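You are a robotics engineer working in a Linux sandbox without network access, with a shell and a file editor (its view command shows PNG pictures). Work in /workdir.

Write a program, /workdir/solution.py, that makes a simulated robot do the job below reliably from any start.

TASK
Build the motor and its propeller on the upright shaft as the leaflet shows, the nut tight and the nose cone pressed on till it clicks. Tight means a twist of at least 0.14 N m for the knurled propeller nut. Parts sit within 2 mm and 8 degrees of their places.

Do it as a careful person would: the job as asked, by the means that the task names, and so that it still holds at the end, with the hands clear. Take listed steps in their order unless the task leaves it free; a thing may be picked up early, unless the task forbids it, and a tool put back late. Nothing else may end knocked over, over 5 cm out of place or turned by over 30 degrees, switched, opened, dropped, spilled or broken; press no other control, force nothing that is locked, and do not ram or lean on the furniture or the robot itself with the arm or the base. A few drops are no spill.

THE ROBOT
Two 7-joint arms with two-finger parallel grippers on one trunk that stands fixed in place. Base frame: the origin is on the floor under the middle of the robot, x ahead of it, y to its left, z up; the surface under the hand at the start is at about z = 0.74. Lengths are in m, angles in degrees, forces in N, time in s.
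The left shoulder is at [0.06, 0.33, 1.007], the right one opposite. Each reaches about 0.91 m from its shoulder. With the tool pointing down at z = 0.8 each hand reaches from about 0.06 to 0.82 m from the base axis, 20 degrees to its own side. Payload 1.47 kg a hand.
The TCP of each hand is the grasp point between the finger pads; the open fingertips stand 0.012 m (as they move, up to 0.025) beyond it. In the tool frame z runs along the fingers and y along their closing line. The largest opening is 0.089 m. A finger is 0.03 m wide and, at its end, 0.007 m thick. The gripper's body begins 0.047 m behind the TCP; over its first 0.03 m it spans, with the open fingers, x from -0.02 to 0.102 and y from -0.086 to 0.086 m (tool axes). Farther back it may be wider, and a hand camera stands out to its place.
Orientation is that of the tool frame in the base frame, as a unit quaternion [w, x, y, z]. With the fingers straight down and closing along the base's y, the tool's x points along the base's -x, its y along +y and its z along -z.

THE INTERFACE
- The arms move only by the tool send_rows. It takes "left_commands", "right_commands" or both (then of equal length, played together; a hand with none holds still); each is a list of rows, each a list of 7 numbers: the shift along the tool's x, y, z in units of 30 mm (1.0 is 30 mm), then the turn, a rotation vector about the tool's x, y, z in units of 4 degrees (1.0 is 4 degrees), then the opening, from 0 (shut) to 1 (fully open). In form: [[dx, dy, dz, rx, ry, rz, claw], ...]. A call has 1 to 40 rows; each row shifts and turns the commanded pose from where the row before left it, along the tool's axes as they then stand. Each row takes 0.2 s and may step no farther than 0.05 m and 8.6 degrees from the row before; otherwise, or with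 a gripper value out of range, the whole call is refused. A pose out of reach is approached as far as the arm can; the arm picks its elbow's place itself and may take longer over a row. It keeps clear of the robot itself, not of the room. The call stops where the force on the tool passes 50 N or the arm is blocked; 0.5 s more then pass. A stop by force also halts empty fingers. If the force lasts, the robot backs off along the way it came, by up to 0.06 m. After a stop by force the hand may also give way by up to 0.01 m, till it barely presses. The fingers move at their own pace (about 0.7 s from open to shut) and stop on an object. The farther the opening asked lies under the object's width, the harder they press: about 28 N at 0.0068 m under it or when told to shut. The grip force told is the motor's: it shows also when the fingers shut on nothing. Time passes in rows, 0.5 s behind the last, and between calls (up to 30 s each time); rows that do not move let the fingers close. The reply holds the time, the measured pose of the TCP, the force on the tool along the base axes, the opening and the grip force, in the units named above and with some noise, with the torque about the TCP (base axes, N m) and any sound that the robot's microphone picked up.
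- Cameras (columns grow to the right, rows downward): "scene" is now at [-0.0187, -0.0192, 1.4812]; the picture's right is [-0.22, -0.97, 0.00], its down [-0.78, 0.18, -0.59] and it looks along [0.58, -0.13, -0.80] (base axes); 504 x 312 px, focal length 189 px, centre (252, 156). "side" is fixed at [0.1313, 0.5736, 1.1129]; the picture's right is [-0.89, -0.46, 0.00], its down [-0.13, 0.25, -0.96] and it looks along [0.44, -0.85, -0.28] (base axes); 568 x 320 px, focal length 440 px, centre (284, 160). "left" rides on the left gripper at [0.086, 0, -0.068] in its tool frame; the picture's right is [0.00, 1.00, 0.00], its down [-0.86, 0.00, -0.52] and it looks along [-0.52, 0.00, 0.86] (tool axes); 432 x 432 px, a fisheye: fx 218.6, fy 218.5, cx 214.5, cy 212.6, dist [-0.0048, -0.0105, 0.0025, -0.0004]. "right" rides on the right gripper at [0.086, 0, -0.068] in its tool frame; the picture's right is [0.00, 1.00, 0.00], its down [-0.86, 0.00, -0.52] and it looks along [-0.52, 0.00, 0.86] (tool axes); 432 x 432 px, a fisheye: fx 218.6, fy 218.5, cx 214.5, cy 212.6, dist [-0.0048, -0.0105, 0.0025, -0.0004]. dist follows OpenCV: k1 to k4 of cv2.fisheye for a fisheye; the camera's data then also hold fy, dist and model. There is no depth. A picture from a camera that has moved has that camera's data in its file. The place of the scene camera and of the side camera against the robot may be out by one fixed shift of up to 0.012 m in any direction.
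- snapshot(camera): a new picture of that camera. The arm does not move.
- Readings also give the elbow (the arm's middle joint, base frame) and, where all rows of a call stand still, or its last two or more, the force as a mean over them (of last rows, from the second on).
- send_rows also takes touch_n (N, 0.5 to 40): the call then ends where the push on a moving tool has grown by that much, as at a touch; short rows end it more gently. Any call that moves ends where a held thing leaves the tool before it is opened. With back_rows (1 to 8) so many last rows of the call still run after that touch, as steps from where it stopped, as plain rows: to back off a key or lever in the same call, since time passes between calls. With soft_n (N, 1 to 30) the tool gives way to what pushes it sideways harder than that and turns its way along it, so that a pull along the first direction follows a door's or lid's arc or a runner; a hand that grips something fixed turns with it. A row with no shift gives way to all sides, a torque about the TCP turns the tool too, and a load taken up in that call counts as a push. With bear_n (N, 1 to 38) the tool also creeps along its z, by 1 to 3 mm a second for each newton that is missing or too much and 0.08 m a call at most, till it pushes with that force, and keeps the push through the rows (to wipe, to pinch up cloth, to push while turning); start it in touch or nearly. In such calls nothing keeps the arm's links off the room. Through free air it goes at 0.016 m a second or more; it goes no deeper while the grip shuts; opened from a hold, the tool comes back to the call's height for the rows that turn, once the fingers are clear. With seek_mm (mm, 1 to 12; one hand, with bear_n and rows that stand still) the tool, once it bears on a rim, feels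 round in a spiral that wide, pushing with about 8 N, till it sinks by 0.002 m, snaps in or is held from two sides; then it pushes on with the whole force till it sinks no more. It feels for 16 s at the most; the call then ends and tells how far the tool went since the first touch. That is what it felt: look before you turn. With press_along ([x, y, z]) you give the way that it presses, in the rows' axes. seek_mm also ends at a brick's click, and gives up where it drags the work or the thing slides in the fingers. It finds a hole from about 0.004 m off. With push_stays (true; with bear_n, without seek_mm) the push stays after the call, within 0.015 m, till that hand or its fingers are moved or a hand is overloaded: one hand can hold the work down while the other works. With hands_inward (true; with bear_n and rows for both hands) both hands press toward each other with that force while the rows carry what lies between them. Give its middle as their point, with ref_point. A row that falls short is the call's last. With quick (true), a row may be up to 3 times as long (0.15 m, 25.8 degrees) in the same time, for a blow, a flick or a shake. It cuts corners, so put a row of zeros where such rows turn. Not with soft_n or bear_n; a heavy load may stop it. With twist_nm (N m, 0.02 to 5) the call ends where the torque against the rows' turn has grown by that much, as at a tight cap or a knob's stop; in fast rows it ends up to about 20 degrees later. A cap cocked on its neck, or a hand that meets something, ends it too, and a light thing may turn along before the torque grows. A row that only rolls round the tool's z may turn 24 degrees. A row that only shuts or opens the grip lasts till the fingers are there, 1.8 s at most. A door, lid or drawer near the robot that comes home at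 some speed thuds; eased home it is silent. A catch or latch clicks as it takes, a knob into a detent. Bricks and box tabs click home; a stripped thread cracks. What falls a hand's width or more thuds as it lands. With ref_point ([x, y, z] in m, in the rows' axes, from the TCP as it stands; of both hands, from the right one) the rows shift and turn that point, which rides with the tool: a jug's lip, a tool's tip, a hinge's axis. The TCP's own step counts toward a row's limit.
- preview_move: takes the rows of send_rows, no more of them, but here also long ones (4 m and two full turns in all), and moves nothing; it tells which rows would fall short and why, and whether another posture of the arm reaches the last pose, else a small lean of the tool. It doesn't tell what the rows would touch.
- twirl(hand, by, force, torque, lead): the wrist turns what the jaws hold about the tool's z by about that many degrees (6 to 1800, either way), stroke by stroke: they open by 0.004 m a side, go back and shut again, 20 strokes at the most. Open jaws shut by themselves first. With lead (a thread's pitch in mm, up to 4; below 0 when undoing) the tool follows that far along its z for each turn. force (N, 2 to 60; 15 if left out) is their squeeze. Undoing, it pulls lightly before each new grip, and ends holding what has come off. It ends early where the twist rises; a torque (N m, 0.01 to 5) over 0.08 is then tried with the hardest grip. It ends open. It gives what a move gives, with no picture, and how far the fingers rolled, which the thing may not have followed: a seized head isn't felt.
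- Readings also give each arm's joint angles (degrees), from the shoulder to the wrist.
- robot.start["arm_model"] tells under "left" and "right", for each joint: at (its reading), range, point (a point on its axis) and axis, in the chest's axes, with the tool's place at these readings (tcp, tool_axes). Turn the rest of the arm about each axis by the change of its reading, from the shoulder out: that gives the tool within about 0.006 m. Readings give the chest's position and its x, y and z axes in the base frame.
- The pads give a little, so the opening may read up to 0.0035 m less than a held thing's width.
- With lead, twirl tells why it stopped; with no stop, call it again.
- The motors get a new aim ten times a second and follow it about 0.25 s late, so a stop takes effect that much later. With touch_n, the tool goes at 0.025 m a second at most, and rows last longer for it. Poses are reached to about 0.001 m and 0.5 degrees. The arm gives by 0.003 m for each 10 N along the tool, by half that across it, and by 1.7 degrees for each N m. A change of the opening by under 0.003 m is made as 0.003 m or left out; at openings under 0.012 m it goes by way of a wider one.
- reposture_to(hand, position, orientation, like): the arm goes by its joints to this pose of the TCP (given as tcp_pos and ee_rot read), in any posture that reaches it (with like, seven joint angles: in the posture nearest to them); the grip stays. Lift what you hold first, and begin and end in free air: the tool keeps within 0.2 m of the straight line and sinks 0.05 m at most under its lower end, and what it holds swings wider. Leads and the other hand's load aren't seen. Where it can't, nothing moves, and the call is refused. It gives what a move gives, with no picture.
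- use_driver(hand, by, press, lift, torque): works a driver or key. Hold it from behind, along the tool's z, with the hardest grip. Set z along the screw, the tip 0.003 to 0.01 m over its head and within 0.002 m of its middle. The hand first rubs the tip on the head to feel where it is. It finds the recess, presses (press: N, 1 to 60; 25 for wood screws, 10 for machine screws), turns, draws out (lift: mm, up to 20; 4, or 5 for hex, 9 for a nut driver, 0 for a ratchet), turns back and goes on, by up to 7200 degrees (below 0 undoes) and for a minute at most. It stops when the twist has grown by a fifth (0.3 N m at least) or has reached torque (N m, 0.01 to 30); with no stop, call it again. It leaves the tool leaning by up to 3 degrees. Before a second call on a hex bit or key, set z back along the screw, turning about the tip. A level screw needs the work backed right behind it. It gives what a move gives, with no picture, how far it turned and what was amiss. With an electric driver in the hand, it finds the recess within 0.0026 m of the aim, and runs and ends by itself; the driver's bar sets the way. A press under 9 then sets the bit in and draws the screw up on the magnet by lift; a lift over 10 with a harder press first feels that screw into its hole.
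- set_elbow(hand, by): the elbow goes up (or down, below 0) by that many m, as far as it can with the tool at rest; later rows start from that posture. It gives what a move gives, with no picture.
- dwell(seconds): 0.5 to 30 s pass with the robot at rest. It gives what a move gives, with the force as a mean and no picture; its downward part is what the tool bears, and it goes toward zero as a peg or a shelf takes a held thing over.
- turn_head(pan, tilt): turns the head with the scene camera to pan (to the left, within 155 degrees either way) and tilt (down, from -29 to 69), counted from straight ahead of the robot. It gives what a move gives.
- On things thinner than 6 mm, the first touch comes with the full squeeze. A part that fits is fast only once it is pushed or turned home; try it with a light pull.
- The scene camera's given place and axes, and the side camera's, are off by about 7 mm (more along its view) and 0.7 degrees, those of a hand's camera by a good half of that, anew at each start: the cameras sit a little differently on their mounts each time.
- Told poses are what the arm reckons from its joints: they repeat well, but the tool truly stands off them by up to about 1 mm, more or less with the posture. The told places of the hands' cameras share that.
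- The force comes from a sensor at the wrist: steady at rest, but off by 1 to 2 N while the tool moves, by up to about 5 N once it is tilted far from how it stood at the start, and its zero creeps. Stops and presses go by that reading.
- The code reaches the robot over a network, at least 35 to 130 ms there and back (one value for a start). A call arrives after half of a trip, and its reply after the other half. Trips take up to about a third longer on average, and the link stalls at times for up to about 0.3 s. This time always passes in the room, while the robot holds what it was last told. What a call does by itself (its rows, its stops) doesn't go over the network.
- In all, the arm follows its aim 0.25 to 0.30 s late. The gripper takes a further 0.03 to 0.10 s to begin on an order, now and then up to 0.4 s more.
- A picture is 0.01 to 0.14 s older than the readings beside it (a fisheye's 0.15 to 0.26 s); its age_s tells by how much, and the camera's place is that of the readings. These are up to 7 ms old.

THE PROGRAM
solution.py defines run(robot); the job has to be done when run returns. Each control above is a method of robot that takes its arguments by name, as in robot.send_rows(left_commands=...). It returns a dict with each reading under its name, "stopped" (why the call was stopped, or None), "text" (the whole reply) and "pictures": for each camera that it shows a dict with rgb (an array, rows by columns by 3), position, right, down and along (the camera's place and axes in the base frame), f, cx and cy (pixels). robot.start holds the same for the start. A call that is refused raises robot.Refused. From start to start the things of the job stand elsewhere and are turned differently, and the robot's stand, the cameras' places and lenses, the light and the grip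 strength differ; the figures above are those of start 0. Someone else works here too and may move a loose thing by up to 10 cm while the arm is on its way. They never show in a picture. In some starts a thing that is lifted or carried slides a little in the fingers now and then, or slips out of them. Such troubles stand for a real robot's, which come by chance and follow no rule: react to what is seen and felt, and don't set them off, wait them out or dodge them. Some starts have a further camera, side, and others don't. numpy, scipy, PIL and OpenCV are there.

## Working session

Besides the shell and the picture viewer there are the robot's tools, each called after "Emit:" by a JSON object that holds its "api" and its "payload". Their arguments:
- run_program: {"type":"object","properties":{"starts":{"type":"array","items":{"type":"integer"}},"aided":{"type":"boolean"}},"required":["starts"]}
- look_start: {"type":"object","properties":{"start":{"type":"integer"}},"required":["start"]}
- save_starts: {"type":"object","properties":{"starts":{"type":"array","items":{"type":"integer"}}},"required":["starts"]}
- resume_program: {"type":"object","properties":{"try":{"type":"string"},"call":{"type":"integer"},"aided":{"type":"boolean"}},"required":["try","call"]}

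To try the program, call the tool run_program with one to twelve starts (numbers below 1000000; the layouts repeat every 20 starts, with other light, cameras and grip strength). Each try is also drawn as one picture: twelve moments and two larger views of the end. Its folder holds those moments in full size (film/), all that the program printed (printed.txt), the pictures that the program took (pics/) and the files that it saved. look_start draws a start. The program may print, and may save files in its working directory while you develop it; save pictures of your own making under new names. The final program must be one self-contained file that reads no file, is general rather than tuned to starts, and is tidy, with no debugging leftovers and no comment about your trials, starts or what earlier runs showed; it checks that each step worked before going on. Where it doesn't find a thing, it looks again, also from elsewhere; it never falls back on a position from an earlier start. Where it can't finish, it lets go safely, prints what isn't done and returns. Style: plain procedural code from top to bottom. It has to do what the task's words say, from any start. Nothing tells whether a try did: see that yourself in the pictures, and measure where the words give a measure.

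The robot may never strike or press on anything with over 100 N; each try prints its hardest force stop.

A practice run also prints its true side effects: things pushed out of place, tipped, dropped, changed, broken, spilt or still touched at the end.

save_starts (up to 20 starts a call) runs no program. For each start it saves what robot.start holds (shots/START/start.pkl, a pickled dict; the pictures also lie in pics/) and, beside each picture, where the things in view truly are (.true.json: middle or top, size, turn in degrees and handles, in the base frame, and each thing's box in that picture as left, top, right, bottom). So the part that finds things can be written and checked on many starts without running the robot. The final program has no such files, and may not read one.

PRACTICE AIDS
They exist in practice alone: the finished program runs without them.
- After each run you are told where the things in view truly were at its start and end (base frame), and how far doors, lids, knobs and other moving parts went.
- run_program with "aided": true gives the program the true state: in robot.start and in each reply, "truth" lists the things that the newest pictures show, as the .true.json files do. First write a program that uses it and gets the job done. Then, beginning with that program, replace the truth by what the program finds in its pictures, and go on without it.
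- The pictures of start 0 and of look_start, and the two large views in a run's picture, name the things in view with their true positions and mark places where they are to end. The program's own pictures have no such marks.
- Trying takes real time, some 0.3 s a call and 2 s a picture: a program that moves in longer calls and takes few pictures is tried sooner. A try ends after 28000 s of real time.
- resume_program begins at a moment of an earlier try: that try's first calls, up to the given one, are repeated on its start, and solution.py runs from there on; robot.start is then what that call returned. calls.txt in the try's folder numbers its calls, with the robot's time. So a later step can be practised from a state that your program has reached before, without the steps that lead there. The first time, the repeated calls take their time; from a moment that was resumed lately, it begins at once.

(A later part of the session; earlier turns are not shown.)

```bash
cd /workdir && cat src/c_plan.py src/d_move.py
```

```text
# ---------------------------------------------------------------- planning

MAP_CORNER, MAP_STEP, MAP_SIZE = np.array([0, -900]), 2, (550, 750)
CLUTTER_Y, CLUTTER_Z = BOARD_Y[1] + 50, TABLE_Z + 50  # other people's things lie past the board's left end
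WORK_YAW, WORK_TILT = 90, 25  # at this tilt the camera looks down and the shaft passes the gripper's body
TRAVEL_Z = TIP_Z + 58
BODY_SKIN = box_skins(BODY_BOXES, 14)


def height_map(job, without):
    """The top of everything known on the table, but for one part."""
    cells = lattice(*(MAP_CORNER[i] + MAP_STEP * np.arange(MAP_SIZE[i]) for i in (0, 1)), [0])[:, :, 0]
    heights = np.maximum(floor_height(job, cells), np.minimum(leaflet_height(job, cells), TABLE_Z + 380))
    heights = np.maximum(heights, CLUTTER_Z * (to_board(job, cells)[..., 1] > CLUTTER_Y)).astype(np.float32)
    pieces = [job.shaft + ring(8, TIP_Z)]
    for part in job.parts:
        if part.peg:
            rests = (-75, 0, 75) if part.kind == "propeller" else (0,)
            pieces += [from_board(job, part.peg[0], part.peg[1] + y, 0) + ring(5, PEG_Z) for y in rests]
        if part.at is not None and part is not without:
            pieces += [part.at + points @ part.rot.T for _, points in part.shape]
    for points in pieces:
        outline = cv2.convexHull(((points[:, :2] - MAP_CORNER) / MAP_STEP).round().astype(np.int32)[:, ::-1].copy())
        heights = np.maximum(heights, cv2.fillConvexPoly(np.zeros_like(heights), outline, points[:, 2].max()))
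    return heights


def height_at(heights, points):
    cell = np.clip(((points[..., :2] - MAP_CORNER) / MAP_STEP).round().astype(int), 0, np.array(MAP_SIZE) - 1)
    return heights[cell[..., 0], cell[..., 1]]


def widened(heights, margin):
    size = 2 * round(margin / MAP_STEP) + 1
    return cv2.dilate(heights, cv2.getStructuringElement(cv2.MORPH_ELLIPSE, (size, size)))


def obstacle_maps(job, part):
    heights = height_map(job, part)
    return {margin: widened(heights, margin) for margin in (0, 2, 6, 16)}


def intrusion(heights, points, headroom=0):
    return max(0, (height_at(heights, points) + headroom - points[:, 2]).max())


def crowding(maps, fingers, tcp, rot):
    """A cost for how close the gripper comes to other things; 100 or more where it would hit them."""
    fingers, body = tcp + fingers @ rot.T, tcp + BODY_SKIN @ rot.T
    return (100 * (intrusion(maps[0], fingers) + intrusion(maps[2], body, 2) > 0)
            + 6 * ramp(intrusion(maps[2], fingers), 0, 2) + 2 * ramp(intrusion(maps[6], fingers), 0, 4)
            + 6 * ramp(intrusion(maps[6], body, 8), 0, 4) + 2 * ramp(intrusion(maps[16], body, 16), 0, 8))


def stretch(job, tcp, rot):
    """How far the arm has to stretch from the shoulder to the wrist."""
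    to_wrist = tcp - 247 * rot[:, 2] - job.shoulder
    return np.linalg.norm(to_wrist - 76 * unit(to_wrist - (to_wrist @ rot[:, 2]) * rot[:, 2]))


def strain(job, tcp, yaw, tilt):
    """A cost for how awkward a pose is for the arm, which likes the camera turned somewhat to the left."""
    off = yaw - heading(tcp - job.shoulder)
    return (abs(off - 65) / 60 + 100 * (abs(off) > 150)
            + max(0, stretch(job, tcp, tool_axes(yaw, tilt)) - 600) ** 2 / 150)


def lean_in(yaw, rot):
    """The angle from the vertical to a part's axis, toward the side of yaw."""
    return np.degrees(np.arctan2(rot[:, 2] @ turn(z=yaw)[:, 0], rot[2, 2]))


def holds_on(part):
    """Where the pads can take a part: its width there, the lines of contact, the point at which they should end
    and how far they should reach past it, and a direction that they must close square to, all in its own frame."""
    low, high = part.band
    line = np.linspace(low, high, 9)[:, None] * UP
    if tilt_of(part.rot) < 45:
        return [(part.width, line, part.pad_end * UP, 0, np.array([1, 0, 0]) if part.kind == "propeller" else UP)]
    if part.kind == "mount":
        sides = [turn(z=45 + 90 * i)[:, 0] for i in range(4)]
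        return [(54, 23 * side + np.linspace(0, 4, 9)[:, None] * UP, 23 * side + 2 * UP, 8, side) for side in sides]
    return [(part.width, line, line.mean(0), 6, UP)]


def list_grasps(job, part, maps, tilts):
    """All ways to take a part from where it lies, each with a cost."""
    azimuth = heading(part.at - job.shoulder)
    first_yaw = heading(part.rot[:, 2] if 5 < tilt_of(part.rot) < 175 else part.rot[:, 0])
    grasps = []
    for (width, line, point, bite, square), spare in product(holds_on(part), (16, 8)):
        fingers = box_skins(finger_boxes(width + spare), 6)
        shut_tips = box_skins(finger_boxes(width)[::4], 6)
        contact = part.at + line @ part.rot.T
        for yaw, tilt, pad_x in product(azimuth + wrap(first_yaw - azimuth + np.arange(0, 360, 15)), tilts, (0, -6, -11)):
            rot = tool_axes(yaw, tilt)
            skew = np.degrees(np.arcsin(np.clip(np.abs(rot[:, 1] @ part.rot @ np.c_[UP, square]).max(), 0, 1)))
            if skew > (5 if part.kind == "propeller" else 27):
                continue
            tcp = part.at + part.rot @ point - rot @ [pad_x, 0, fingertip(width) - bite]
            raised = intrusion(maps[0], tcp + shut_tips @ rot.T, 0.7)
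            tcp = tcp + UP * raised
            x, _, z = ((contact - tcp) @ rot).T
            overlap = np.ptp(line[:, 2]) * np.mean(ramp(np.minimum(15 - abs(x), fingertip(width) - z), 0, 3))
            cost = (8 / (overlap + 0.05) + abs(pad_x) / 15 + skew / 6 + 2 * (spare < 16)
                    + crowding(maps, fingers, tcp, rot) + strain(job, tcp, yaw, tilt))
            if cost < 100:
                grasps.append(SimpleNamespace(cost=cost, yaw=yaw, tilt=tilt, width=width, opening=width + spare,
                                              grounded=raised > 0, held=(part.at - tcp) @ rot, held_rot=rot.T @ part.rot))
    return grasps


def grasp_tcp(part, grasp):
    return part.at - tool_axes(grasp.yaw, grasp.tilt) @ grasp.held


def threading_yaw(job, part, grasp):
    """The hand's yaw at the shaft that lines up the mount's arms and the blades with the board, as in the leaflet."""
    yaw = job.board_yaw + WORK_YAW
    if part.kind in ("mount", "propeller"):
        yaw -= wrap(heading(tool_axes(0, grasp.tilt) @ grasp.held_rot[:, 0]), 90)
    return yaw


def plan_pick(job, part):
    """How to take an upright part so that it can go straight onto the shaft."""
    grasps = list_grasps(job, part, obstacle_maps(job, part), (0, 12, WORK_TILT, 35))
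    for grasp in grasps:
        grasp.cost += (abs(grasp.tilt - WORK_TILT) / 12 + abs(threading_yaw(job, part, grasp) - WORK_YAW) / 20
                       + 3 * sum(abs(wrap(grasp.yaw - yaw, 180)) < 25 for yaw in job.blocked_yaws))
    for grasp in sorted(grasps, key=lambda g: g.cost)[:60:3]:
        if can_follow(job, route(job, grasp_tcp(part, grasp), grasp.yaw, grasp.tilt)):
            return grasp
    return None


def plan_laydown(job, part, grasp, tilt, maps):
    """Free, flat places to set a held part down with the hand at this tilt, as (tcp, yaw), the best first."""
    spots = job.shaft + lattice(np.arange(-260, 81, 30), np.arange(-390, 271, 30), [0]).reshape(-1, 3)
    spots[:, 2] = floor_height(job, spots)
    room = min(np.abs(part_points(part, 0, np.eye(3))).max(), 40) + 22
    level = (height_at(widened(maps[0], room), spots) <= spots[:, 2]) & (spots[:, 0] > 300)
    level &= height_at(-widened(-maps[0], room), spots) >= spots[:, 2]
    fingers = box_skins(finger_boxes(grasp.width + 10), 6)
    places = []
    for spot, off in product(spots[level], range(-120, 121, 30)):
        yaw = heading(spot - job.shoulder) + off
        rot = tool_axes(yaw, tilt)
        points = part_points(part, rot @ grasp.held, rot @ grasp.held_rot)
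        tcp = spot - [*points.mean(0)[:2], min(points[:, 2].min(), (fingers @ rot[2]).min() - 1)]
        cost = crowding(maps, fingers, tcp, rot) + strain(job, tcp, yaw, tilt) + np.linalg.norm(spot - part.at) / 300
        if cost < 100 and intrusion(maps[2], tcp + points) < 1:
            places.append((cost, tcp, yaw))
    return [place[1:] for place in sorted(places, key=lambda place: place[0])]


def plan_turnover(job, part):
    """How to take a part that is tilted, overturned or hemmed in, and where to set it down nearer to upright."""
    maps = obstacle_maps(job, part)
    grasps = list_grasps(job, part, maps, (-35, -25, -12, 0, 12, 25, 35, 48, 60))
    for grasp in grasps:
        lean = lean_in(grasp.yaw, part.rot)
        if abs(lean) > 150:
            side = 1 if grasp.tilt < 12 else -1
            lean = wrap(lean - side * LYING_TILT[part.kind])
        grasp.end_tilt = np.clip(grasp.tilt + lean, -35, 60)
        rot = tool_axes(0, grasp.end_tilt)
        lowest = part_points(part, rot @ grasp.held, rot @ grasp.held_rot)[:, 2].min()
        drop = lowest - min(rot[2] @ [x, 0, fingertip(grasp.width)] for x in (-15, 15))
        grasp.cost += (min(((grasp.tilt + lean - grasp.end_tilt) / 8) ** 2, 25) + max(drop, 0) / 3
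                       + (abs(grasp.tilt - 15) + abs(grasp.end_tilt - 15)) / 40
                       + 3 * sum(abs(grasp.yaw - yaw) < 25 for yaw in job.blocked_yaws))
    for grasp in sorted(grasps, key=lambda g: g.cost)[:60:3]:
        way_in = route(job, grasp_tcp(part, grasp), grasp.yaw, grasp.tilt)
        if can_follow(job, way_in):
            for tcp, yaw in plan_laydown(job, part, grasp, grasp.end_tilt, maps)[:60:5]:
                if can_follow(job, way_in + route(job, tcp, yaw, grasp.end_tilt, way_in[-1])):
                    return grasp, tcp, yaw
    raise Trouble(f"the hand can't get at the {part.name}")


# ---------------------------------------------------------------- moving

class Trouble(Exception):
    """A step did not work out."""


def quaternion_axes(quaternion):
    return Rotation.from_quat(np.roll(quaternion, -1)).as_matrix()


def note(job, reply):
    job.tcp, job.rot = 1000 * np.array(reply["right_tcp_pos"]), quaternion_axes(reply["right_ee_rot"])
    job.force, job.opening = np.array(reply["right_force"]), 1000 * reply["right_width"]
    job.stopped, job.heard = reply.get("stopped"), str(reply.get("heard"))


def step_row(at, rot, next_at, next_rot, opening):
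    shift = rot.T @ (next_at - at) / 30
    twist = Rotation.from_matrix(rot.T @ next_rot).as_rotvec(degrees=True) / 4
    return [float(v) for v in (*shift, *twist, min(opening / WIDEST, 1))]


def path_rows(job, path, step, swing):
    """Rows that lead from the arm's present aim through poses given as (tcp, yaw, tilt)."""
    rows, pose, rot = [], np.hstack([job.aim, job.yaw, job.tilt]), job.aim_rot
    for goal in map(np.hstack, path):
        count = int(max(np.linalg.norm((goal - pose)[:3]) / step, np.linalg.norm((goal - pose)[3:]) / swing)) + 1
        for following in np.linspace(pose, goal, count + 1)[1:]:
            rows.append(step_row(pose[:3], rot, following[:3], tool_axes(*following[3:]), job.claw))
            pose, rot = following, tool_axes(*following[3:])
    return rows


def can_follow(job, path):
    try:
        reply = job.robot.preview_move(right_commands=path_rows(job, path, 200, 30))
    except job.robot.Refused:
        return False
    return "right hand would fall short" not in reply


def follow(job, path, step=45, settle=False, **options):
    """Moves through the poses and tells whether the arm got to the last without being stopped."""
    rows = path_rows(job, path, step, 7.5)
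    if settle:
        rows += [[0] * 6 + rows[-1][6:]] * 2
    for first in range(0, len(rows), 40):
        note(job, job.robot.send_rows(right_commands=rows[first:first + 40], **options))
        if job.stopped:
            break
    at, yaw, tilt = path[-1]
    rot = tool_axes(yaw, tilt)
    error = Rotation.from_matrix(rot.T @ job.rot).as_rotvec(degrees=True)
    arrived = not job.stopped and np.linalg.norm(job.tcp - at) < 4 and np.linalg.norm(error) < 2
    if arrived:
        job.aim, job.aim_rot, job.yaw, job.tilt = (at + job.tcp) / 2, rot @ turn(*error / 2), yaw, tilt
    else:
        adopt_pose(job, (job.yaw + yaw) / 2)
    return arrived


def adopt_pose(job, near_yaw):
    """Takes the measured pose as the arm's aim."""
    job.aim, job.aim_rot = job.tcp, job.rot
    job.yaw = near_yaw + wrap(heading(job.rot[:, 1]) + 90 - near_yaw)
    job.tilt = np.degrees(np.arctan2(job.rot[2, 0], -job.rot[2, 2]))


def go(job, at, **options):
    return follow(job, [(at, job.yaw, job.tilt)], **options)


def at_height(point, z):
    return np.array([point[0], point[1], z])


def route(job, tcp, yaw, tilt, start=None):
    """Straight up, across above the shaft with the hand hanging fairly straight, and straight down."""
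    here, here_yaw, here_tilt = start or (job.aim, job.yaw, job.tilt)
    swung = min(tilt, here_tilt) < -5 or max(tilt, here_tilt) > 40
    over_here, over_there = (at_height(p, max(p[2], TRAVEL_Z + 30 * swung)) for p in (here, tcp))
    return [(over_here, here_yaw, here_tilt), (over_here, here_yaw, np.clip(here_tilt, 0, 35)),
            (over_there, yaw, np.clip(tilt, 0, 35)), (over_there, yaw, tilt), (tcp, yaw, tilt)]


def travel(job, tcp, yaw, tilt):
    if not follow(job, route(job, tcp, yaw, tilt), settle=True):
        raise Trouble("the arm did not get where it was sent" + (f" ({job.stopped})" if job.stopped else ""))


def grip(job, opening):
    job.claw = opening
    note(job, job.robot.send_rows(right_commands=[[0] * 6 + [float(min(opening / WIDEST, 1))]] * 3))


def untwist(job, tcp):
    """Brings the arm, in free air, into its plain elbow-up posture with the hand at this place."""
    azimuth, rot = heading(tcp - job.shoulder), tool_axes(WORK_YAW, WORK_TILT)
    note(job, job.robot.reposture_to(hand="right", position=(tcp / 1000).tolist(),
                                     orientation=np.roll(Rotation.from_matrix(rot).as_quat(), 1).tolist(),
                                     like=[float(azimuth) - 25, 10, 20, 90, 20, 70, float(azimuth) - 110]))
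    adopt_pose(job, WORK_YAW)


def park_left_arm(job):
    start = job.robot.start
    at, rot = 1000 * np.array(start["left_tcp_pos"]), quaternion_axes(start["left_ee_rot"])
    goal = job.shoulder * [1, -1, 1] + [240, 120, 45]
    poses = [(at + (goal - at) * s, turn(z=30 * s) @ rot) for s in np.linspace(0, 1, 17)]
    job.robot.send_rows(left_commands=[step_row(*a, *b, WIDEST) for a, b in zip(poses, poses[1:])])


def take_picture(job):
    return make_view(job, job.robot.snapshot(camera="right")["pictures"]["right"], job.tcp, job.rot, job.opening)


def look_down(job, point, yaw=None, z=TRAVEL_Z):
    """A picture with the camera over a point, or as near to that as the arm reaches."""
    yaw = heading(point - job.shoulder) + 60 if yaw is None else yaw
    rot = tool_axes(yaw, WORK_TILT)
    tcp = at_height(point - 50 * turn(z=yaw)[:, 0], z)
    tcp[0] = max(tcp[0], job.shoulder[0] + 270)
    while stretch(job, tcp, rot) > 610 or job.leaflet and leaflet_height(job, tcp + ring(120, 0)).max() > z + 30:
        tcp -= 10 * unit(at_height(tcp - job.shoulder, 0))
    job.claw = WIDEST
    travel(job, tcp, yaw, WORK_TILT)
    return take_picture(job)
```

```bash
cd /workdir && cat src/e_task.py src/z_dev.py src/y_torque.py
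```

```text
# ---------------------------------------------------------------- getting to know the table

def survey(job):
    """Finds the board, calibrates the camera on it, and notes where the shaft, the leaflet and the parts are."""
    for x, y in ((440, 50), (440, 200), (360, -80)):
        untwist(job, at_height(job.shoulder + [x, y, 0], TABLE_Z + 260))
        overview = take_picture(job)
        if find_board(job, overview):
            break
    else:
        raise Trouble("the kit's board was not found")
    job.grey = np.median(sample(overview, overview.rgb, (job.shaft + ring(45, DISC_Z, 90))[None])[0], axis=0)
    balance(overview, job.grey)

    views = [overview]
    low = PEG_Z + 80
    for x, y, z, yaw, tilt in ((-40, -360, TRAVEL_Z, 70, WORK_TILT), (30, -260, low, 70, WORK_TILT),
                               (30, -190, low, 90, 0), (30, -190, low, -90, 0), (0, -190, TRAVEL_Z, 0, 0),
                               (-130, 130, TRAVEL_Z, 90, WORK_TILT), (30, 150, TRAVEL_Z, 70, WORK_TILT),
                               (0, 0, TIP_Z + 35, WORK_YAW, WORK_TILT)):
        travel(job, from_board(job, x, y, z), job.board_yaw + yaw, tilt)
        views.append(take_picture(job))
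    if not calibrate(job, views):
        raise Trouble("the camera could not be calibrated on the board")
    job.shaft = (job.shaft + centre_stand(job, views[-1])) / 2
    job.leaflet = find_leaflet(job, views[:2] + views[-2:])

    for part in job.parts:
        if part.peg:
            part.at, part.rot = from_board(job, *part.peg, PEG_Z), turn(z=job.board_yaw + 90)
            if not confirm(views, part):
                part.at = None
    spot_others(job, views, None)


def spot_others(job, views, but):
    """Brings the places of the parts that are still to be built in up to date."""
    for part in sorted(job.parts, key=lambda p: -p.width):
        if part is not but and not part.done and (part.at is None or not confirm(views, part)):
            spot_part(job, views, part)


def look_round(job, point):
    """Pictures of a place from three sides."""
    yaw = heading(point - job.shoulder) + 60
    return [look_down(job, point + turn(z=yaw) @ [x, y, 0], yaw) for x, y in ((20, 110), (-130, 10), (0, -90))]


def search(job, part):
    """Finds a part: where it was last seen, else anywhere on the board or the table round it."""
    if part.at is not None:
        last = part.at
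        views = look_round(job, last)
        spot_part(job, views, part)
        if part.at is not None and np.linalg.norm(part.at - last) < 50:
            return
    for places, z in ((((-130, 210), (60, 170), (-150, -20), (90, -60), (-130, -270), (80, -320)), TRAVEL_Z),
                      (((0, -420), (-220, -350), (-220, -100), (0, 20), (-200, 180), (0, 260)), TRAVEL_Z + 80)):
        if part.at is None:
            views = [look_down(job, from_board(job, x, y, 0), z=z) for x, y in places]
            spot_others(job, views, part)
            spot_part(job, views, part)
    if part.at is not None:
        spot_part(job, look_round(job, part.at), part)
    if part.at is None:
        raise Trouble(f"the {part.name} was not found")


# ---------------------------------------------------------------- handling a part

def holding(job):
    return job.grasp is not None and job.opening > job.grasp.width - 5


def pick(job, part, grasp):
    """Takes a last look from close by, then grips the part."""
    job.claw = WIDEST
    above = part_points(part, part.at, part.rot)[:, 2].max() + 42
    travel(job, at_height(grasp_tcp(part, grasp), max(above, TRAVEL_Z)), grasp.yaw, grasp.tilt)
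    job.claw = grasp.opening
    go(job, at_height(job.aim, above), settle=True)
    planned = part.at
    if not confirm([take_picture(job)], part) or np.linalg.norm(part.at - planned) > 6:
        raise Trouble(f"the {part.name} is no longer where it was")

    goal = grasp_tcp(part, grasp)
    follow(job, [(at_height(goal, job.aim[2] - 6), job.yaw, job.tilt), (goal - UP * grasp.grounded, job.yaw, job.tilt)],
           step=4, touch_n=5)
    if job.tcp[2] > goal[2] + 3:
        job.blocked_yaws.append(grasp.yaw)
        raise Trouble(f"the fingers met something on their way down to the {part.name}")
    grip(job, 0)
    if abs(job.opening - grasp.width + 1) > (2.2 if tilt_of(part.rot) < 5 else 6):
        raise Trouble(f"the {part.name} was not gripped properly")
    grasp.held = (part.at - job.tcp) @ job.rot * [1, 0, 1]
    job.grasp = grasp
    go(job, job.aim + 15 * UP, step=5)


def set_down(job, part, tcp, yaw, tilt):
    travel(job, tcp + 20 * UP, yaw, tilt)
    go(job, tcp - 6 * UP, step=3, touch_n=4)
    part.at = job.tcp + job.rot @ job.grasp.held
    grip(job, job.grasp.width + 10)
    job.grasp = None
    rise(job)


def rise(job):
    go(job, at_height(job.aim, max(job.aim[2], TRAVEL_Z)), step=30)


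def held_foot(job, part):
    """Where the held part's foot is, corrected by a picture of it between the fingers."""
    view, foot = take_picture(job), job.tcp + job.rot @ job.grasp.held
    if part.kind in ("stator", "cone"):
        foot = fit([cut_window(view, part, foot + UP * part.height / 2)], part, foot, np.eye(3), 2 * np.eye(6)[:2], 40)[1]
    else:
        radii = [part.width / 2, 8.2 if part.kind == "mount" else 3.3]
        foot = centre_rims(view, foot + UP * part.height, radii, 5) - UP * part.height
    job.grasp.held = (foot - job.tcp) @ job.rot
    return foot


def foot_height(job):
    return job.tcp[2] + job.rot[2] @ job.grasp.held


def thread(job, part):
    """Brings the held part over the shaft and slides it down as far as the fingers can take it."""
    grasp = job.grasp
    yaw = threading_yaw(job, part, grasp)
    rot = tool_axes(yaw, grasp.tilt)
    travel(job, job.shaft + UP * (TIP_Z + 7) - rot @ grasp.held, yaw, grasp.tilt)
    part.rot = turn(z=heading(rot @ grasp.held_rot[:, 0]))

    caught = max(TIP_Z - part.height - 4, part.seat + 3)
    near_seat = min(caught, part.seat + 14)
    for attempt in range(8):
        if foot_height(job) > caught or part.kind == "stator":
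            shift = job.shaft - held_foot(job, part)
        else:
            shift = job.shaft - job.tcp - job.rot @ grasp.held
        over = job.tcp + at_height(shift, -2 if attempt == 0 else 3)
        below = at_height(over, job.tcp[2] - foot_height(job) + part.seat - 3)
        follow(job, [(over, yaw, grasp.tilt)], step=2)
        follow(job, [(below, yaw, grasp.tilt)], step=4, touch_n=5)
        if holding(job) and attempt % 2 and foot_height(job) > near_seat:
            note(job, job.robot.send_rows(right_commands=[[0] * 7] * 5, bear_n=6, seek_mm=3,
                                          press_along=(-job.rot[2]).tolist()))
            adopt_pose(job, yaw)
        if not holding(job) or foot_height(job) < (near_seat if attempt < 3 else caught):
            break
    else:
        raise Trouble(f"the {part.name} did not go onto the shaft")
    part.at = job.shaft + UP * foot_height(job)
    grip(job, part.width + 12)
    job.grasp = None


def feel_top(job, part, start, side=0, force=5):
    """Pushes a part down the shaft with the corners of the fingertips; returns how high over its seat it stands."""
    opening, tilt = max(9, part.width - 12), 35
    corner = tool_axes(job.yaw, tilt) @ [-15, 0, fingertip(opening)] + side * turn(z=job.yaw)[:, 0]
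    seated = job.shaft + UP * (part.seat + part.height) - corner
    follow(job, [(seated + UP * start, job.yaw, tilt)], step=20)
    if job.claw != opening:
        grip(job, opening)
    go(job, seated - 5 * UP, step=2, touch_n=force)
    return job.tcp[2] - seated[2]


def seat(job, part):
    """Makes sure by touch that the part just let go sits on its seat."""
    over = feel_top(job, part, max(part.at[2] - part.seat, 0) + 9)
    for side, force in ((3, 6), (-3, 6), (0, 10), (3, 10), (-3, 10)):
        if over < 1.1:
            break
        over = feel_top(job, part, over + 4, side, force)
    go(job, job.aim + 8 * UP)
    job.claw = part.width + 12
    rise(job)
    if over < -min(3.5, 0.7 * part.height):
        raise Trouble(f"the {part.name} is not on the shaft")
    part.at = job.shaft + UP * part.seat
    return over < 2


def tighten(job, nut):
    """Runs the nut down its thread till the twist has risen, and checks that it has come down on the washer."""
    nut.seat -= NUT_TRAVEL
    yaw = job.board_yaw + WORK_YAW
    for _ in range(3):
        job.claw = nut.width + 15
        travel(job, job.shaft + UP * (TIP_Z + 30), yaw, 0)
        go(job, nut.at + UP * (2 + fingertip(nut.width)), step=5, touch_n=5)
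        for _ in range(5):
            note(job, job.robot.twirl(hand="right", by=1500, force=20, torque=NUT_TORQUE, lead=NUT_PITCH))
            if job.stopped:
                break
        tight = "torque asked" in str(job.stopped)
        adopt_pose(job, yaw)
        go(job, job.aim + 100 * UP)
        untwist(job, job.aim)
        nut.at = job.shaft + UP * (nut.seat + NUT_TRAVEL)
        if seat(job, nut) and tight:
            return True
    return False


def press_cone(job, cone):
    """Presses on the cone's tip with the shut fingers till it clicks."""
    rise(job)
    job.claw = 0
    touching = job.shaft + UP * (cone.seat + cone.height + fingertip(0))
    travel(job, touching + 15 * UP, job.yaw, 0)
    go(job, touching - 8 * UP, step=2, touch_n=4)
    if not job.stopped:
        raise Trouble("the nose cone is not on the shaft")
    clicked = False
    for force in (22, 28, 36):
        note(job, job.robot.send_rows(right_commands=[[0] * 7] * 15, bear_n=force))
        clicked = "snap" in job.heard or "click" in job.heard
        if clicked:
            break
    adopt_pose(job, job.yaw)
    go(job, job.aim + 60 * UP)
    return clicked


def let_go(job, part):
    """Frees the hand after a mishap: what it still holds is set down on a free spot."""
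    if holding(job):
        for tcp, yaw in plan_laydown(job, part, job.grasp, job.grasp.tilt, obstacle_maps(job, part))[:60:5]:
            if can_follow(job, route(job, tcp, yaw, job.grasp.tilt)):
                set_down(job, part, tcp, yaw, job.grasp.tilt)
                return
    if job.grasp is not None:
        part.at = None
    job.grasp = None
    if job.claw == 0:
        grip(job, max(job.opening, part.width) + 8)
    rise(job)


def build_in(job, part):
    """Fetches a part and fixes it on the shaft, trying again after a mishap."""
    trusted = part.peg and part.at is not None
    job.blocked_yaws = []
    problem = None
    for _ in range(10):
        try:
            if problem:
                let_go(job, part)
            if not trusted:
                search(job, part)
            trusted = False
            grasp = plan_pick(job, part) if tilt_of(part.rot) < 5 else None
            if grasp is None:
                grasp, tcp, yaw = plan_turnover(job, part)
                pick(job, part, grasp)
                set_down(job, part, tcp, yaw, grasp.end_tilt)
                continue
            pick(job, part, grasp)
            thread(job, part)
            if part.kind == "cone":
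                part.done = press_cone(job, part)
            else:
                part.done = seat(job, part) and (part.kind != "nut" or tighten(job, part))
            problem = Trouble(f"the {part.name} is on the shaft, but would not go home")
            break
        except Trouble as trouble:
            problem = trouble
    if not part.done:
        let_go(job, part)
        raise problem or Trouble(f"the {part.name} could not be stood upright")


def run(robot):
    start = robot.start
    shoulder = np.array(start["arm_model"]["right"]["point"][1]) @ start["chest axes"] + start["chest position"]
    job = SimpleNamespace(robot=robot, parts=list_parts(), shoulder=1000 * shoulder, mount=np.zeros(6),
                          grey=np.full(3, 100.0), leaflet=None, claw=WIDEST, grasp=None)
    try:
        park_left_arm(job)
        survey(job)
        for part in job.parts:
            build_in(job, part)
    except (Trouble, robot.Refused) as trouble:
        print(f"Stopped: {trouble}. Not done: {', '.join(p.name for p in job.parts if not p.done)}.")


# ======== development harness ========
import pickle, builtins, time, traceback, functools
np.set_printoptions(suppress=True, linewidth=220, precision=1)
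_LOG = open('log.txt', 'w', buffering=1)
_D = dict(n=0, part=None, stack=[], truth=None, job=None)
_TN = dict(bearing='ball bearing',mount='cross mount',stator='copper stator',spacer='brass spacer',bell='motor bell',hub='blue drive hub',backplate='spinner backplate',propeller='black propeller',washer='white washer',nut='knurled propeller nut',cone='green nose cone')
def log(*a): builtins.print(*a, file=_LOG)
def _true(part, near):
    L = [t for t in _D['truth'] or [] if t['name'] == _TN[part.kind]]
    if not L: return ''
    t = min(L, key=lambda t: np.linalg.norm(np.array(t['centre']) * 1000 - near))
    return f"T{np.round(np.array(t['centre']) * 1000).astype(int)}/{t['tilt']}"
class _Proxy:
    def __init__(s, r): s._r = r; s.start = r.start; s.Refused = r.Refused
    def __getattr__(s, name):
        f = getattr(s._r, name)
        def call(**kw):
            _D['n'] += 1; n = _D['n']; tag = _D['stack'][-1] if _D['stack'] else ''
            try: r = f(**kw)
            except s._r.Refused as e:
                log(n, tag, name, 'REFUSED', e); raise
            if 'truth' in r: _D['truth'] = r['truth']
            if name == 'snapshot':
                d = dict(_D['last']); d.update(r); d.pop('text', None)
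                pickle.dump(d, open(f"p{n:04d}_{_D['part'].kind if _D['part'] else 'x'}_{tag}.pkl", 'wb')); log(n, tag, 'snapshot')
            elif name == 'preview_move':
                if 'right hand would fall short' in r: log(n, tag, 'preview', r['text'][:200])
            else:
                _D['last'] = r; p = 1000 * np.array(r['right_tcp_pos']); R = quaternion_axes(r['right_ee_rot'])
                ex = ' | '.join(r['text'].split('head pan, tilt')[1].split('\n')[1:]).split('; the commanded')[0].replace('the force on the tool changed by as much as was asked', 'TOUCH').replace(' (right hand)', '')
                log(n, tag, name if name != 'send_rows' else ','.join(k[:4] for k in kw if 'comm' not in k), r['t'], p, f"y{wrap(heading(R[:, 1]) + 90):.0f} t{np.degrees(np.arctan2(R[2, 0], -R[2, 2])):.0f}", 'F', r['right_force'], f"w{r['right_width'] * 1000:.1f}", 'J', np.round(r['right_joint angles']).astype(int).tolist(), _true(_D['part'], p) if _D['part'] else '', ex)
            r = dict(r); r.pop('truth', None)
            return r
        return call
def _wrap(name, after=None):
    f = globals()[name]
    @functools.wraps(f)
    def g(*a, **k):
        if name == 'build_in': _D['part'] = a[1]; log('==', a[1].name)
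        _D['stack'].append(name); t0 = time.process_time()
        try:
            r = f(*a, **k)
            if after: log('  *', name, after(r, *a), f'cpu {time.process_time() - t0:.1f}')
            return r
        except Trouble as e:
            log('  ! TROUBLE', name, e); raise
        finally: _D['stack'].pop()
    globals()[name] = g
def _pp(p): return f"{p.name} none" if p.at is None else f"{p.name} {p.at + p.rot[:, 2] * p.height / 2} tilt {tilt_of(p.rot):.0f} hd {heading(p.rot[:, 2]):.0f} " + _true(p, p.at)
def _pg(g): return g and f"cost {g.cost:.1f} yaw {g.yaw:.0f} tilt {g.tilt} open {g.opening} held {g.held} gr {g.grounded} end {getattr(g, 'end_tilt', '')}"
def _sv(r, job):
    _D['job'] = job; pickle.dump({k: v for k, v in vars(job).items() if k != 'robot'}, open('job.pkl', 'wb'))
    return f"{job.mount} shaft {job.shaft} {job.board_yaw:.2f} leaflet {job.leaflet}"
def _sb(r, job, part):
    pickle.dump({k: v for k, v in vars(job).items() if k != 'robot'}, open(f"job_{_D['n']}.pkl", 'wb')); return 'done'
_wrap('survey', _sv); _wrap('build_in', _sb)
for _n in 'search pick set_down thread let_go'.split(): _wrap(_n)
for _n in 'seat tighten press_cone'.split(): _wrap(_n, lambda r, *a: r)
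_wrap('feel_top', lambda r, *a: round(r, 1)); _wrap('held_foot', lambda r, job, p: r - job.shaft)
_wrap('spot_part', lambda r, job, v, p: _pp(p) + f" share {_D.get('share', 0):.2f}"); _wrap('confirm', lambda r, v, p: f"{r} {_D.get('share', 0):.2f} " + _pp(p))
_wrap('plan_pick', lambda r, *a: _pg(r)); _wrap('plan_turnover', lambda r, *a: f"{_pg(r[0])} -> {r[1]} {r[2]:.0f}")
_ms = match_share
def match_share(*a):
    _D['share'] = _ms(*a); return _D['share']
_run = run
def _after(robot): pass
def run(robot):
    r = _Proxy(robot)
    try: _run(r); _after(r)
    except Exception: log(traceback.format_exc()); raise
    log('FINAL', [(t['name'][-7:], np.round(np.array(t['centre']) * 1000).astype(int).tolist(), t.get('tilt')) for t in _D['truth'] or [] if t['name'] in _TN.values()])
_tighten=tighten
def tighten(job,nut):
    r=_tighten(job,nut)
    job.claw=40
    travel(job, job.shaft + UP * (TIP_Z + 30), 90, 0)
    go(job, nut.at + UP * (2 + fingertip(nut.width)), step=5, touch_n=5)
    for tq in (0.2,0.25,0.3,0.4,0.6,1.0):
        log('TORQUE',tq);note(job, job.robot.twirl(hand="right", by=120, force=20, torque=tq, lead=1.0))
        log([t for t in _D['truth'] if 'nut' in t['name']])
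    adopt_pose(job, 90);go(job, job.aim + 100 * UP);untwist(job, job.aim)
    return r
```

Emit:
{"api": "run_program", "payload": {"starts": [12,10], "aided": true}}

```text
start 12: the program ran to its end; ended at 674 s after 279 calls; force stops 0; side effects: none; picture: runs/010_start12/film.png
truly, at the start (base frame, m): ball bearing middle [0.515, -0.07, 0.764], turned -90.0 degrees; cross mount middle [0.324, 0.103, 0.763], turned 111.0 degrees; copper stator middle [0.367, -0.062, 0.759], turned 64.0 degrees; ball bearing middle [0.515, -0.01, 0.764], turned -90.0 degrees; motor bell middle [0.451, 0.0, 0.764], turned 25.0 degrees; blue drive hub middle [0.515, -0.33, 0.766], turned -90.0 degrees; spinner backplate middle [0.435, -0.355, 0.763], turned -90.0 degrees; black propeller middle [0.355, -0.38, 0.767], turned -90.0 degrees; white washer middle [0.515, -0.39, 0.762], turned -90.0 degrees; knurled propeller nut middle [0.515, -0.45, 0.768], turned -90.0 degrees; green nose cone middle [0.399, -0.437, 0.766], turned -34.0 degrees; motor stand middle [0.44, -0.2, 0.81], turned -90.0 degrees; motor kit board middle [0.43, -0.2, 0.752], turned -90.0 degrees; motor leaflet middle [0.707, -0.174, 0.873], turned -94.0 degrees; yellow cloth middle [0.442, 0.26, 0.758], its own corners [[0.366, 0.37, 0.745], [0.356, 0.191, 0.745], [0.52, 0.176, 0.76], [0.515, 0.346, 0.745]], 38% lying open; blue cloth middle [0.634, 0.266, 0.762], its own corners [[0.534, 0.296, 0.745], [0.57, 0.179, 0.745], [0.724, 0.191, 0.781], [0.659, 0.356, 0.745]], 32% lying open
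truly, at the end (base frame, m): ball bearing middle [0.44, -0.2, 0.778], turned -95.0 degrees; cross mount middle [0.441, -0.199, 0.791], turned 89.0 degrees; copper stator middle [0.441, -0.199, 0.791], turned 57.0 degrees; ball bearing middle [0.44, -0.2, 0.804], turned -118.0 degrees; motor bell middle [0.44, -0.2, 0.801], turned 4.0 degrees; blue drive hub middle [0.44, -0.2, 0.82], turned -66.0 degrees; spinner backplate middle [0.44, -0.2, 0.827], turned -64.0 degrees; black propeller middle [0.44, -0.2, 0.835], turned -91.0 degrees; white washer middle [0.44, -0.2, 0.843], turned -70.0 degrees; knurled propeller nut middle [0.44, -0.2, 0.853], turned -47.0 degrees; green nose cone middle [0.44, -0.2, 0.878], turned 6.0 degrees; motor stand middle [0.44, -0.2, 0.81], turned -90.0 degrees; motor kit board middle [0.43, -0.2, 0.752], turned -90.0 degrees; motor leaflet middle [0.707, -0.174, 0.873], turned -94.0 degrees; pad carton middle [0.39, 0.391, 0.767], turned -90.0 degrees; oil bottle middle [0.463, 0.391, 0.777], turned -90.0 degrees

start 10: the program ran to its end; ended at 534 s after 323 calls; force stops 0; side effects: none; picture: runs/010_start10/film.png
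truly, at the start (base frame, m): ball bearing middle [0.665, -0.07, 0.764], turned -90.0 degrees; cross mount middle [0.527, 0.053, 0.763], turned -104.0 degrees; copper stator middle [0.459, -0.159, 0.759], turned -162.0 degrees; ball bearing middle [0.665, -0.01, 0.764], turned -90.0 degrees; brass spacer middle [0.665, 0.05, 0.763], turned -90.0 degrees; motor bell middle [0.469, -0.046, 0.764], turned 167.0 degrees; blue drive hub middle [0.665, -0.33, 0.766], turned -90.0 degrees; spinner backplate middle [0.585, -0.355, 0.763], turned -90.0 degrees; black propeller middle [0.505, -0.38, 0.767], turned -90.0 degrees; knurled propeller nut middle [0.665, -0.45, 0.768], turned -90.0 degrees; green nose cone middle [0.71, -0.426, 0.766], turned 138.0 degrees; yellow cloth middle [0.592, 0.26, 0.758], its own corners [[0.515, 0.37, 0.745], [0.506, 0.191, 0.745], [0.67, 0.177, 0.76], [0.665, 0.346, 0.745]], 38% lying open; motor stand middle [0.59, -0.2, 0.81], turned -90.0 degrees; motor kit board middle [0.58, -0.2, 0.752], turned -90.0 degrees
truly, at the end (base frame, m): ball bearing middle [0.59, -0.199, 0.778], turned -93.0 degrees; cross mount middle [0.59, -0.199, 0.791], turned -90.0 degrees; copper stator middle [0.459, -0.159, 0.759], turned -162.0 degrees; ball bearing middle [0.665, -0.01, 0.764], turned -90.0 degrees; brass spacer middle [0.665, 0.05, 0.763], turned -90.0 degrees; motor bell middle [0.469, -0.046, 0.764], turned 167.0 degrees; blue drive hub middle [0.665, -0.33, 0.766], turned -90.0 degrees; spinner backplate middle [0.585, -0.355, 0.763], turned -90.0 degrees; black propeller middle [0.505, -0.38, 0.767], turned -90.0 degrees; knurled propeller nut middle [0.665, -0.45, 0.768], turned -90.0 degrees; green nose cone middle [0.71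, -0.426, 0.766], turned 138.0 degrees; motor stand middle [0.59, -0.2, 0.81], turned -90.0 degrees; motor kit board middle [0.58, -0.2, 0.752], turned -90.0 degrees; motor leaflet middle [0.897, -0.144, 0.873], turned -79.0 degrees; pad carton middle [0.54, 0.391, 0.767], turned -90.0 degrees; oil bottle middle [0.613, 0.391, 0.777], turned -90.0 degrees
Stopped: the stator was not found. Not done: stator, upper bearing, spacer, bell, drive hub, backplate, propeller, washer, nut, nose cone.
```

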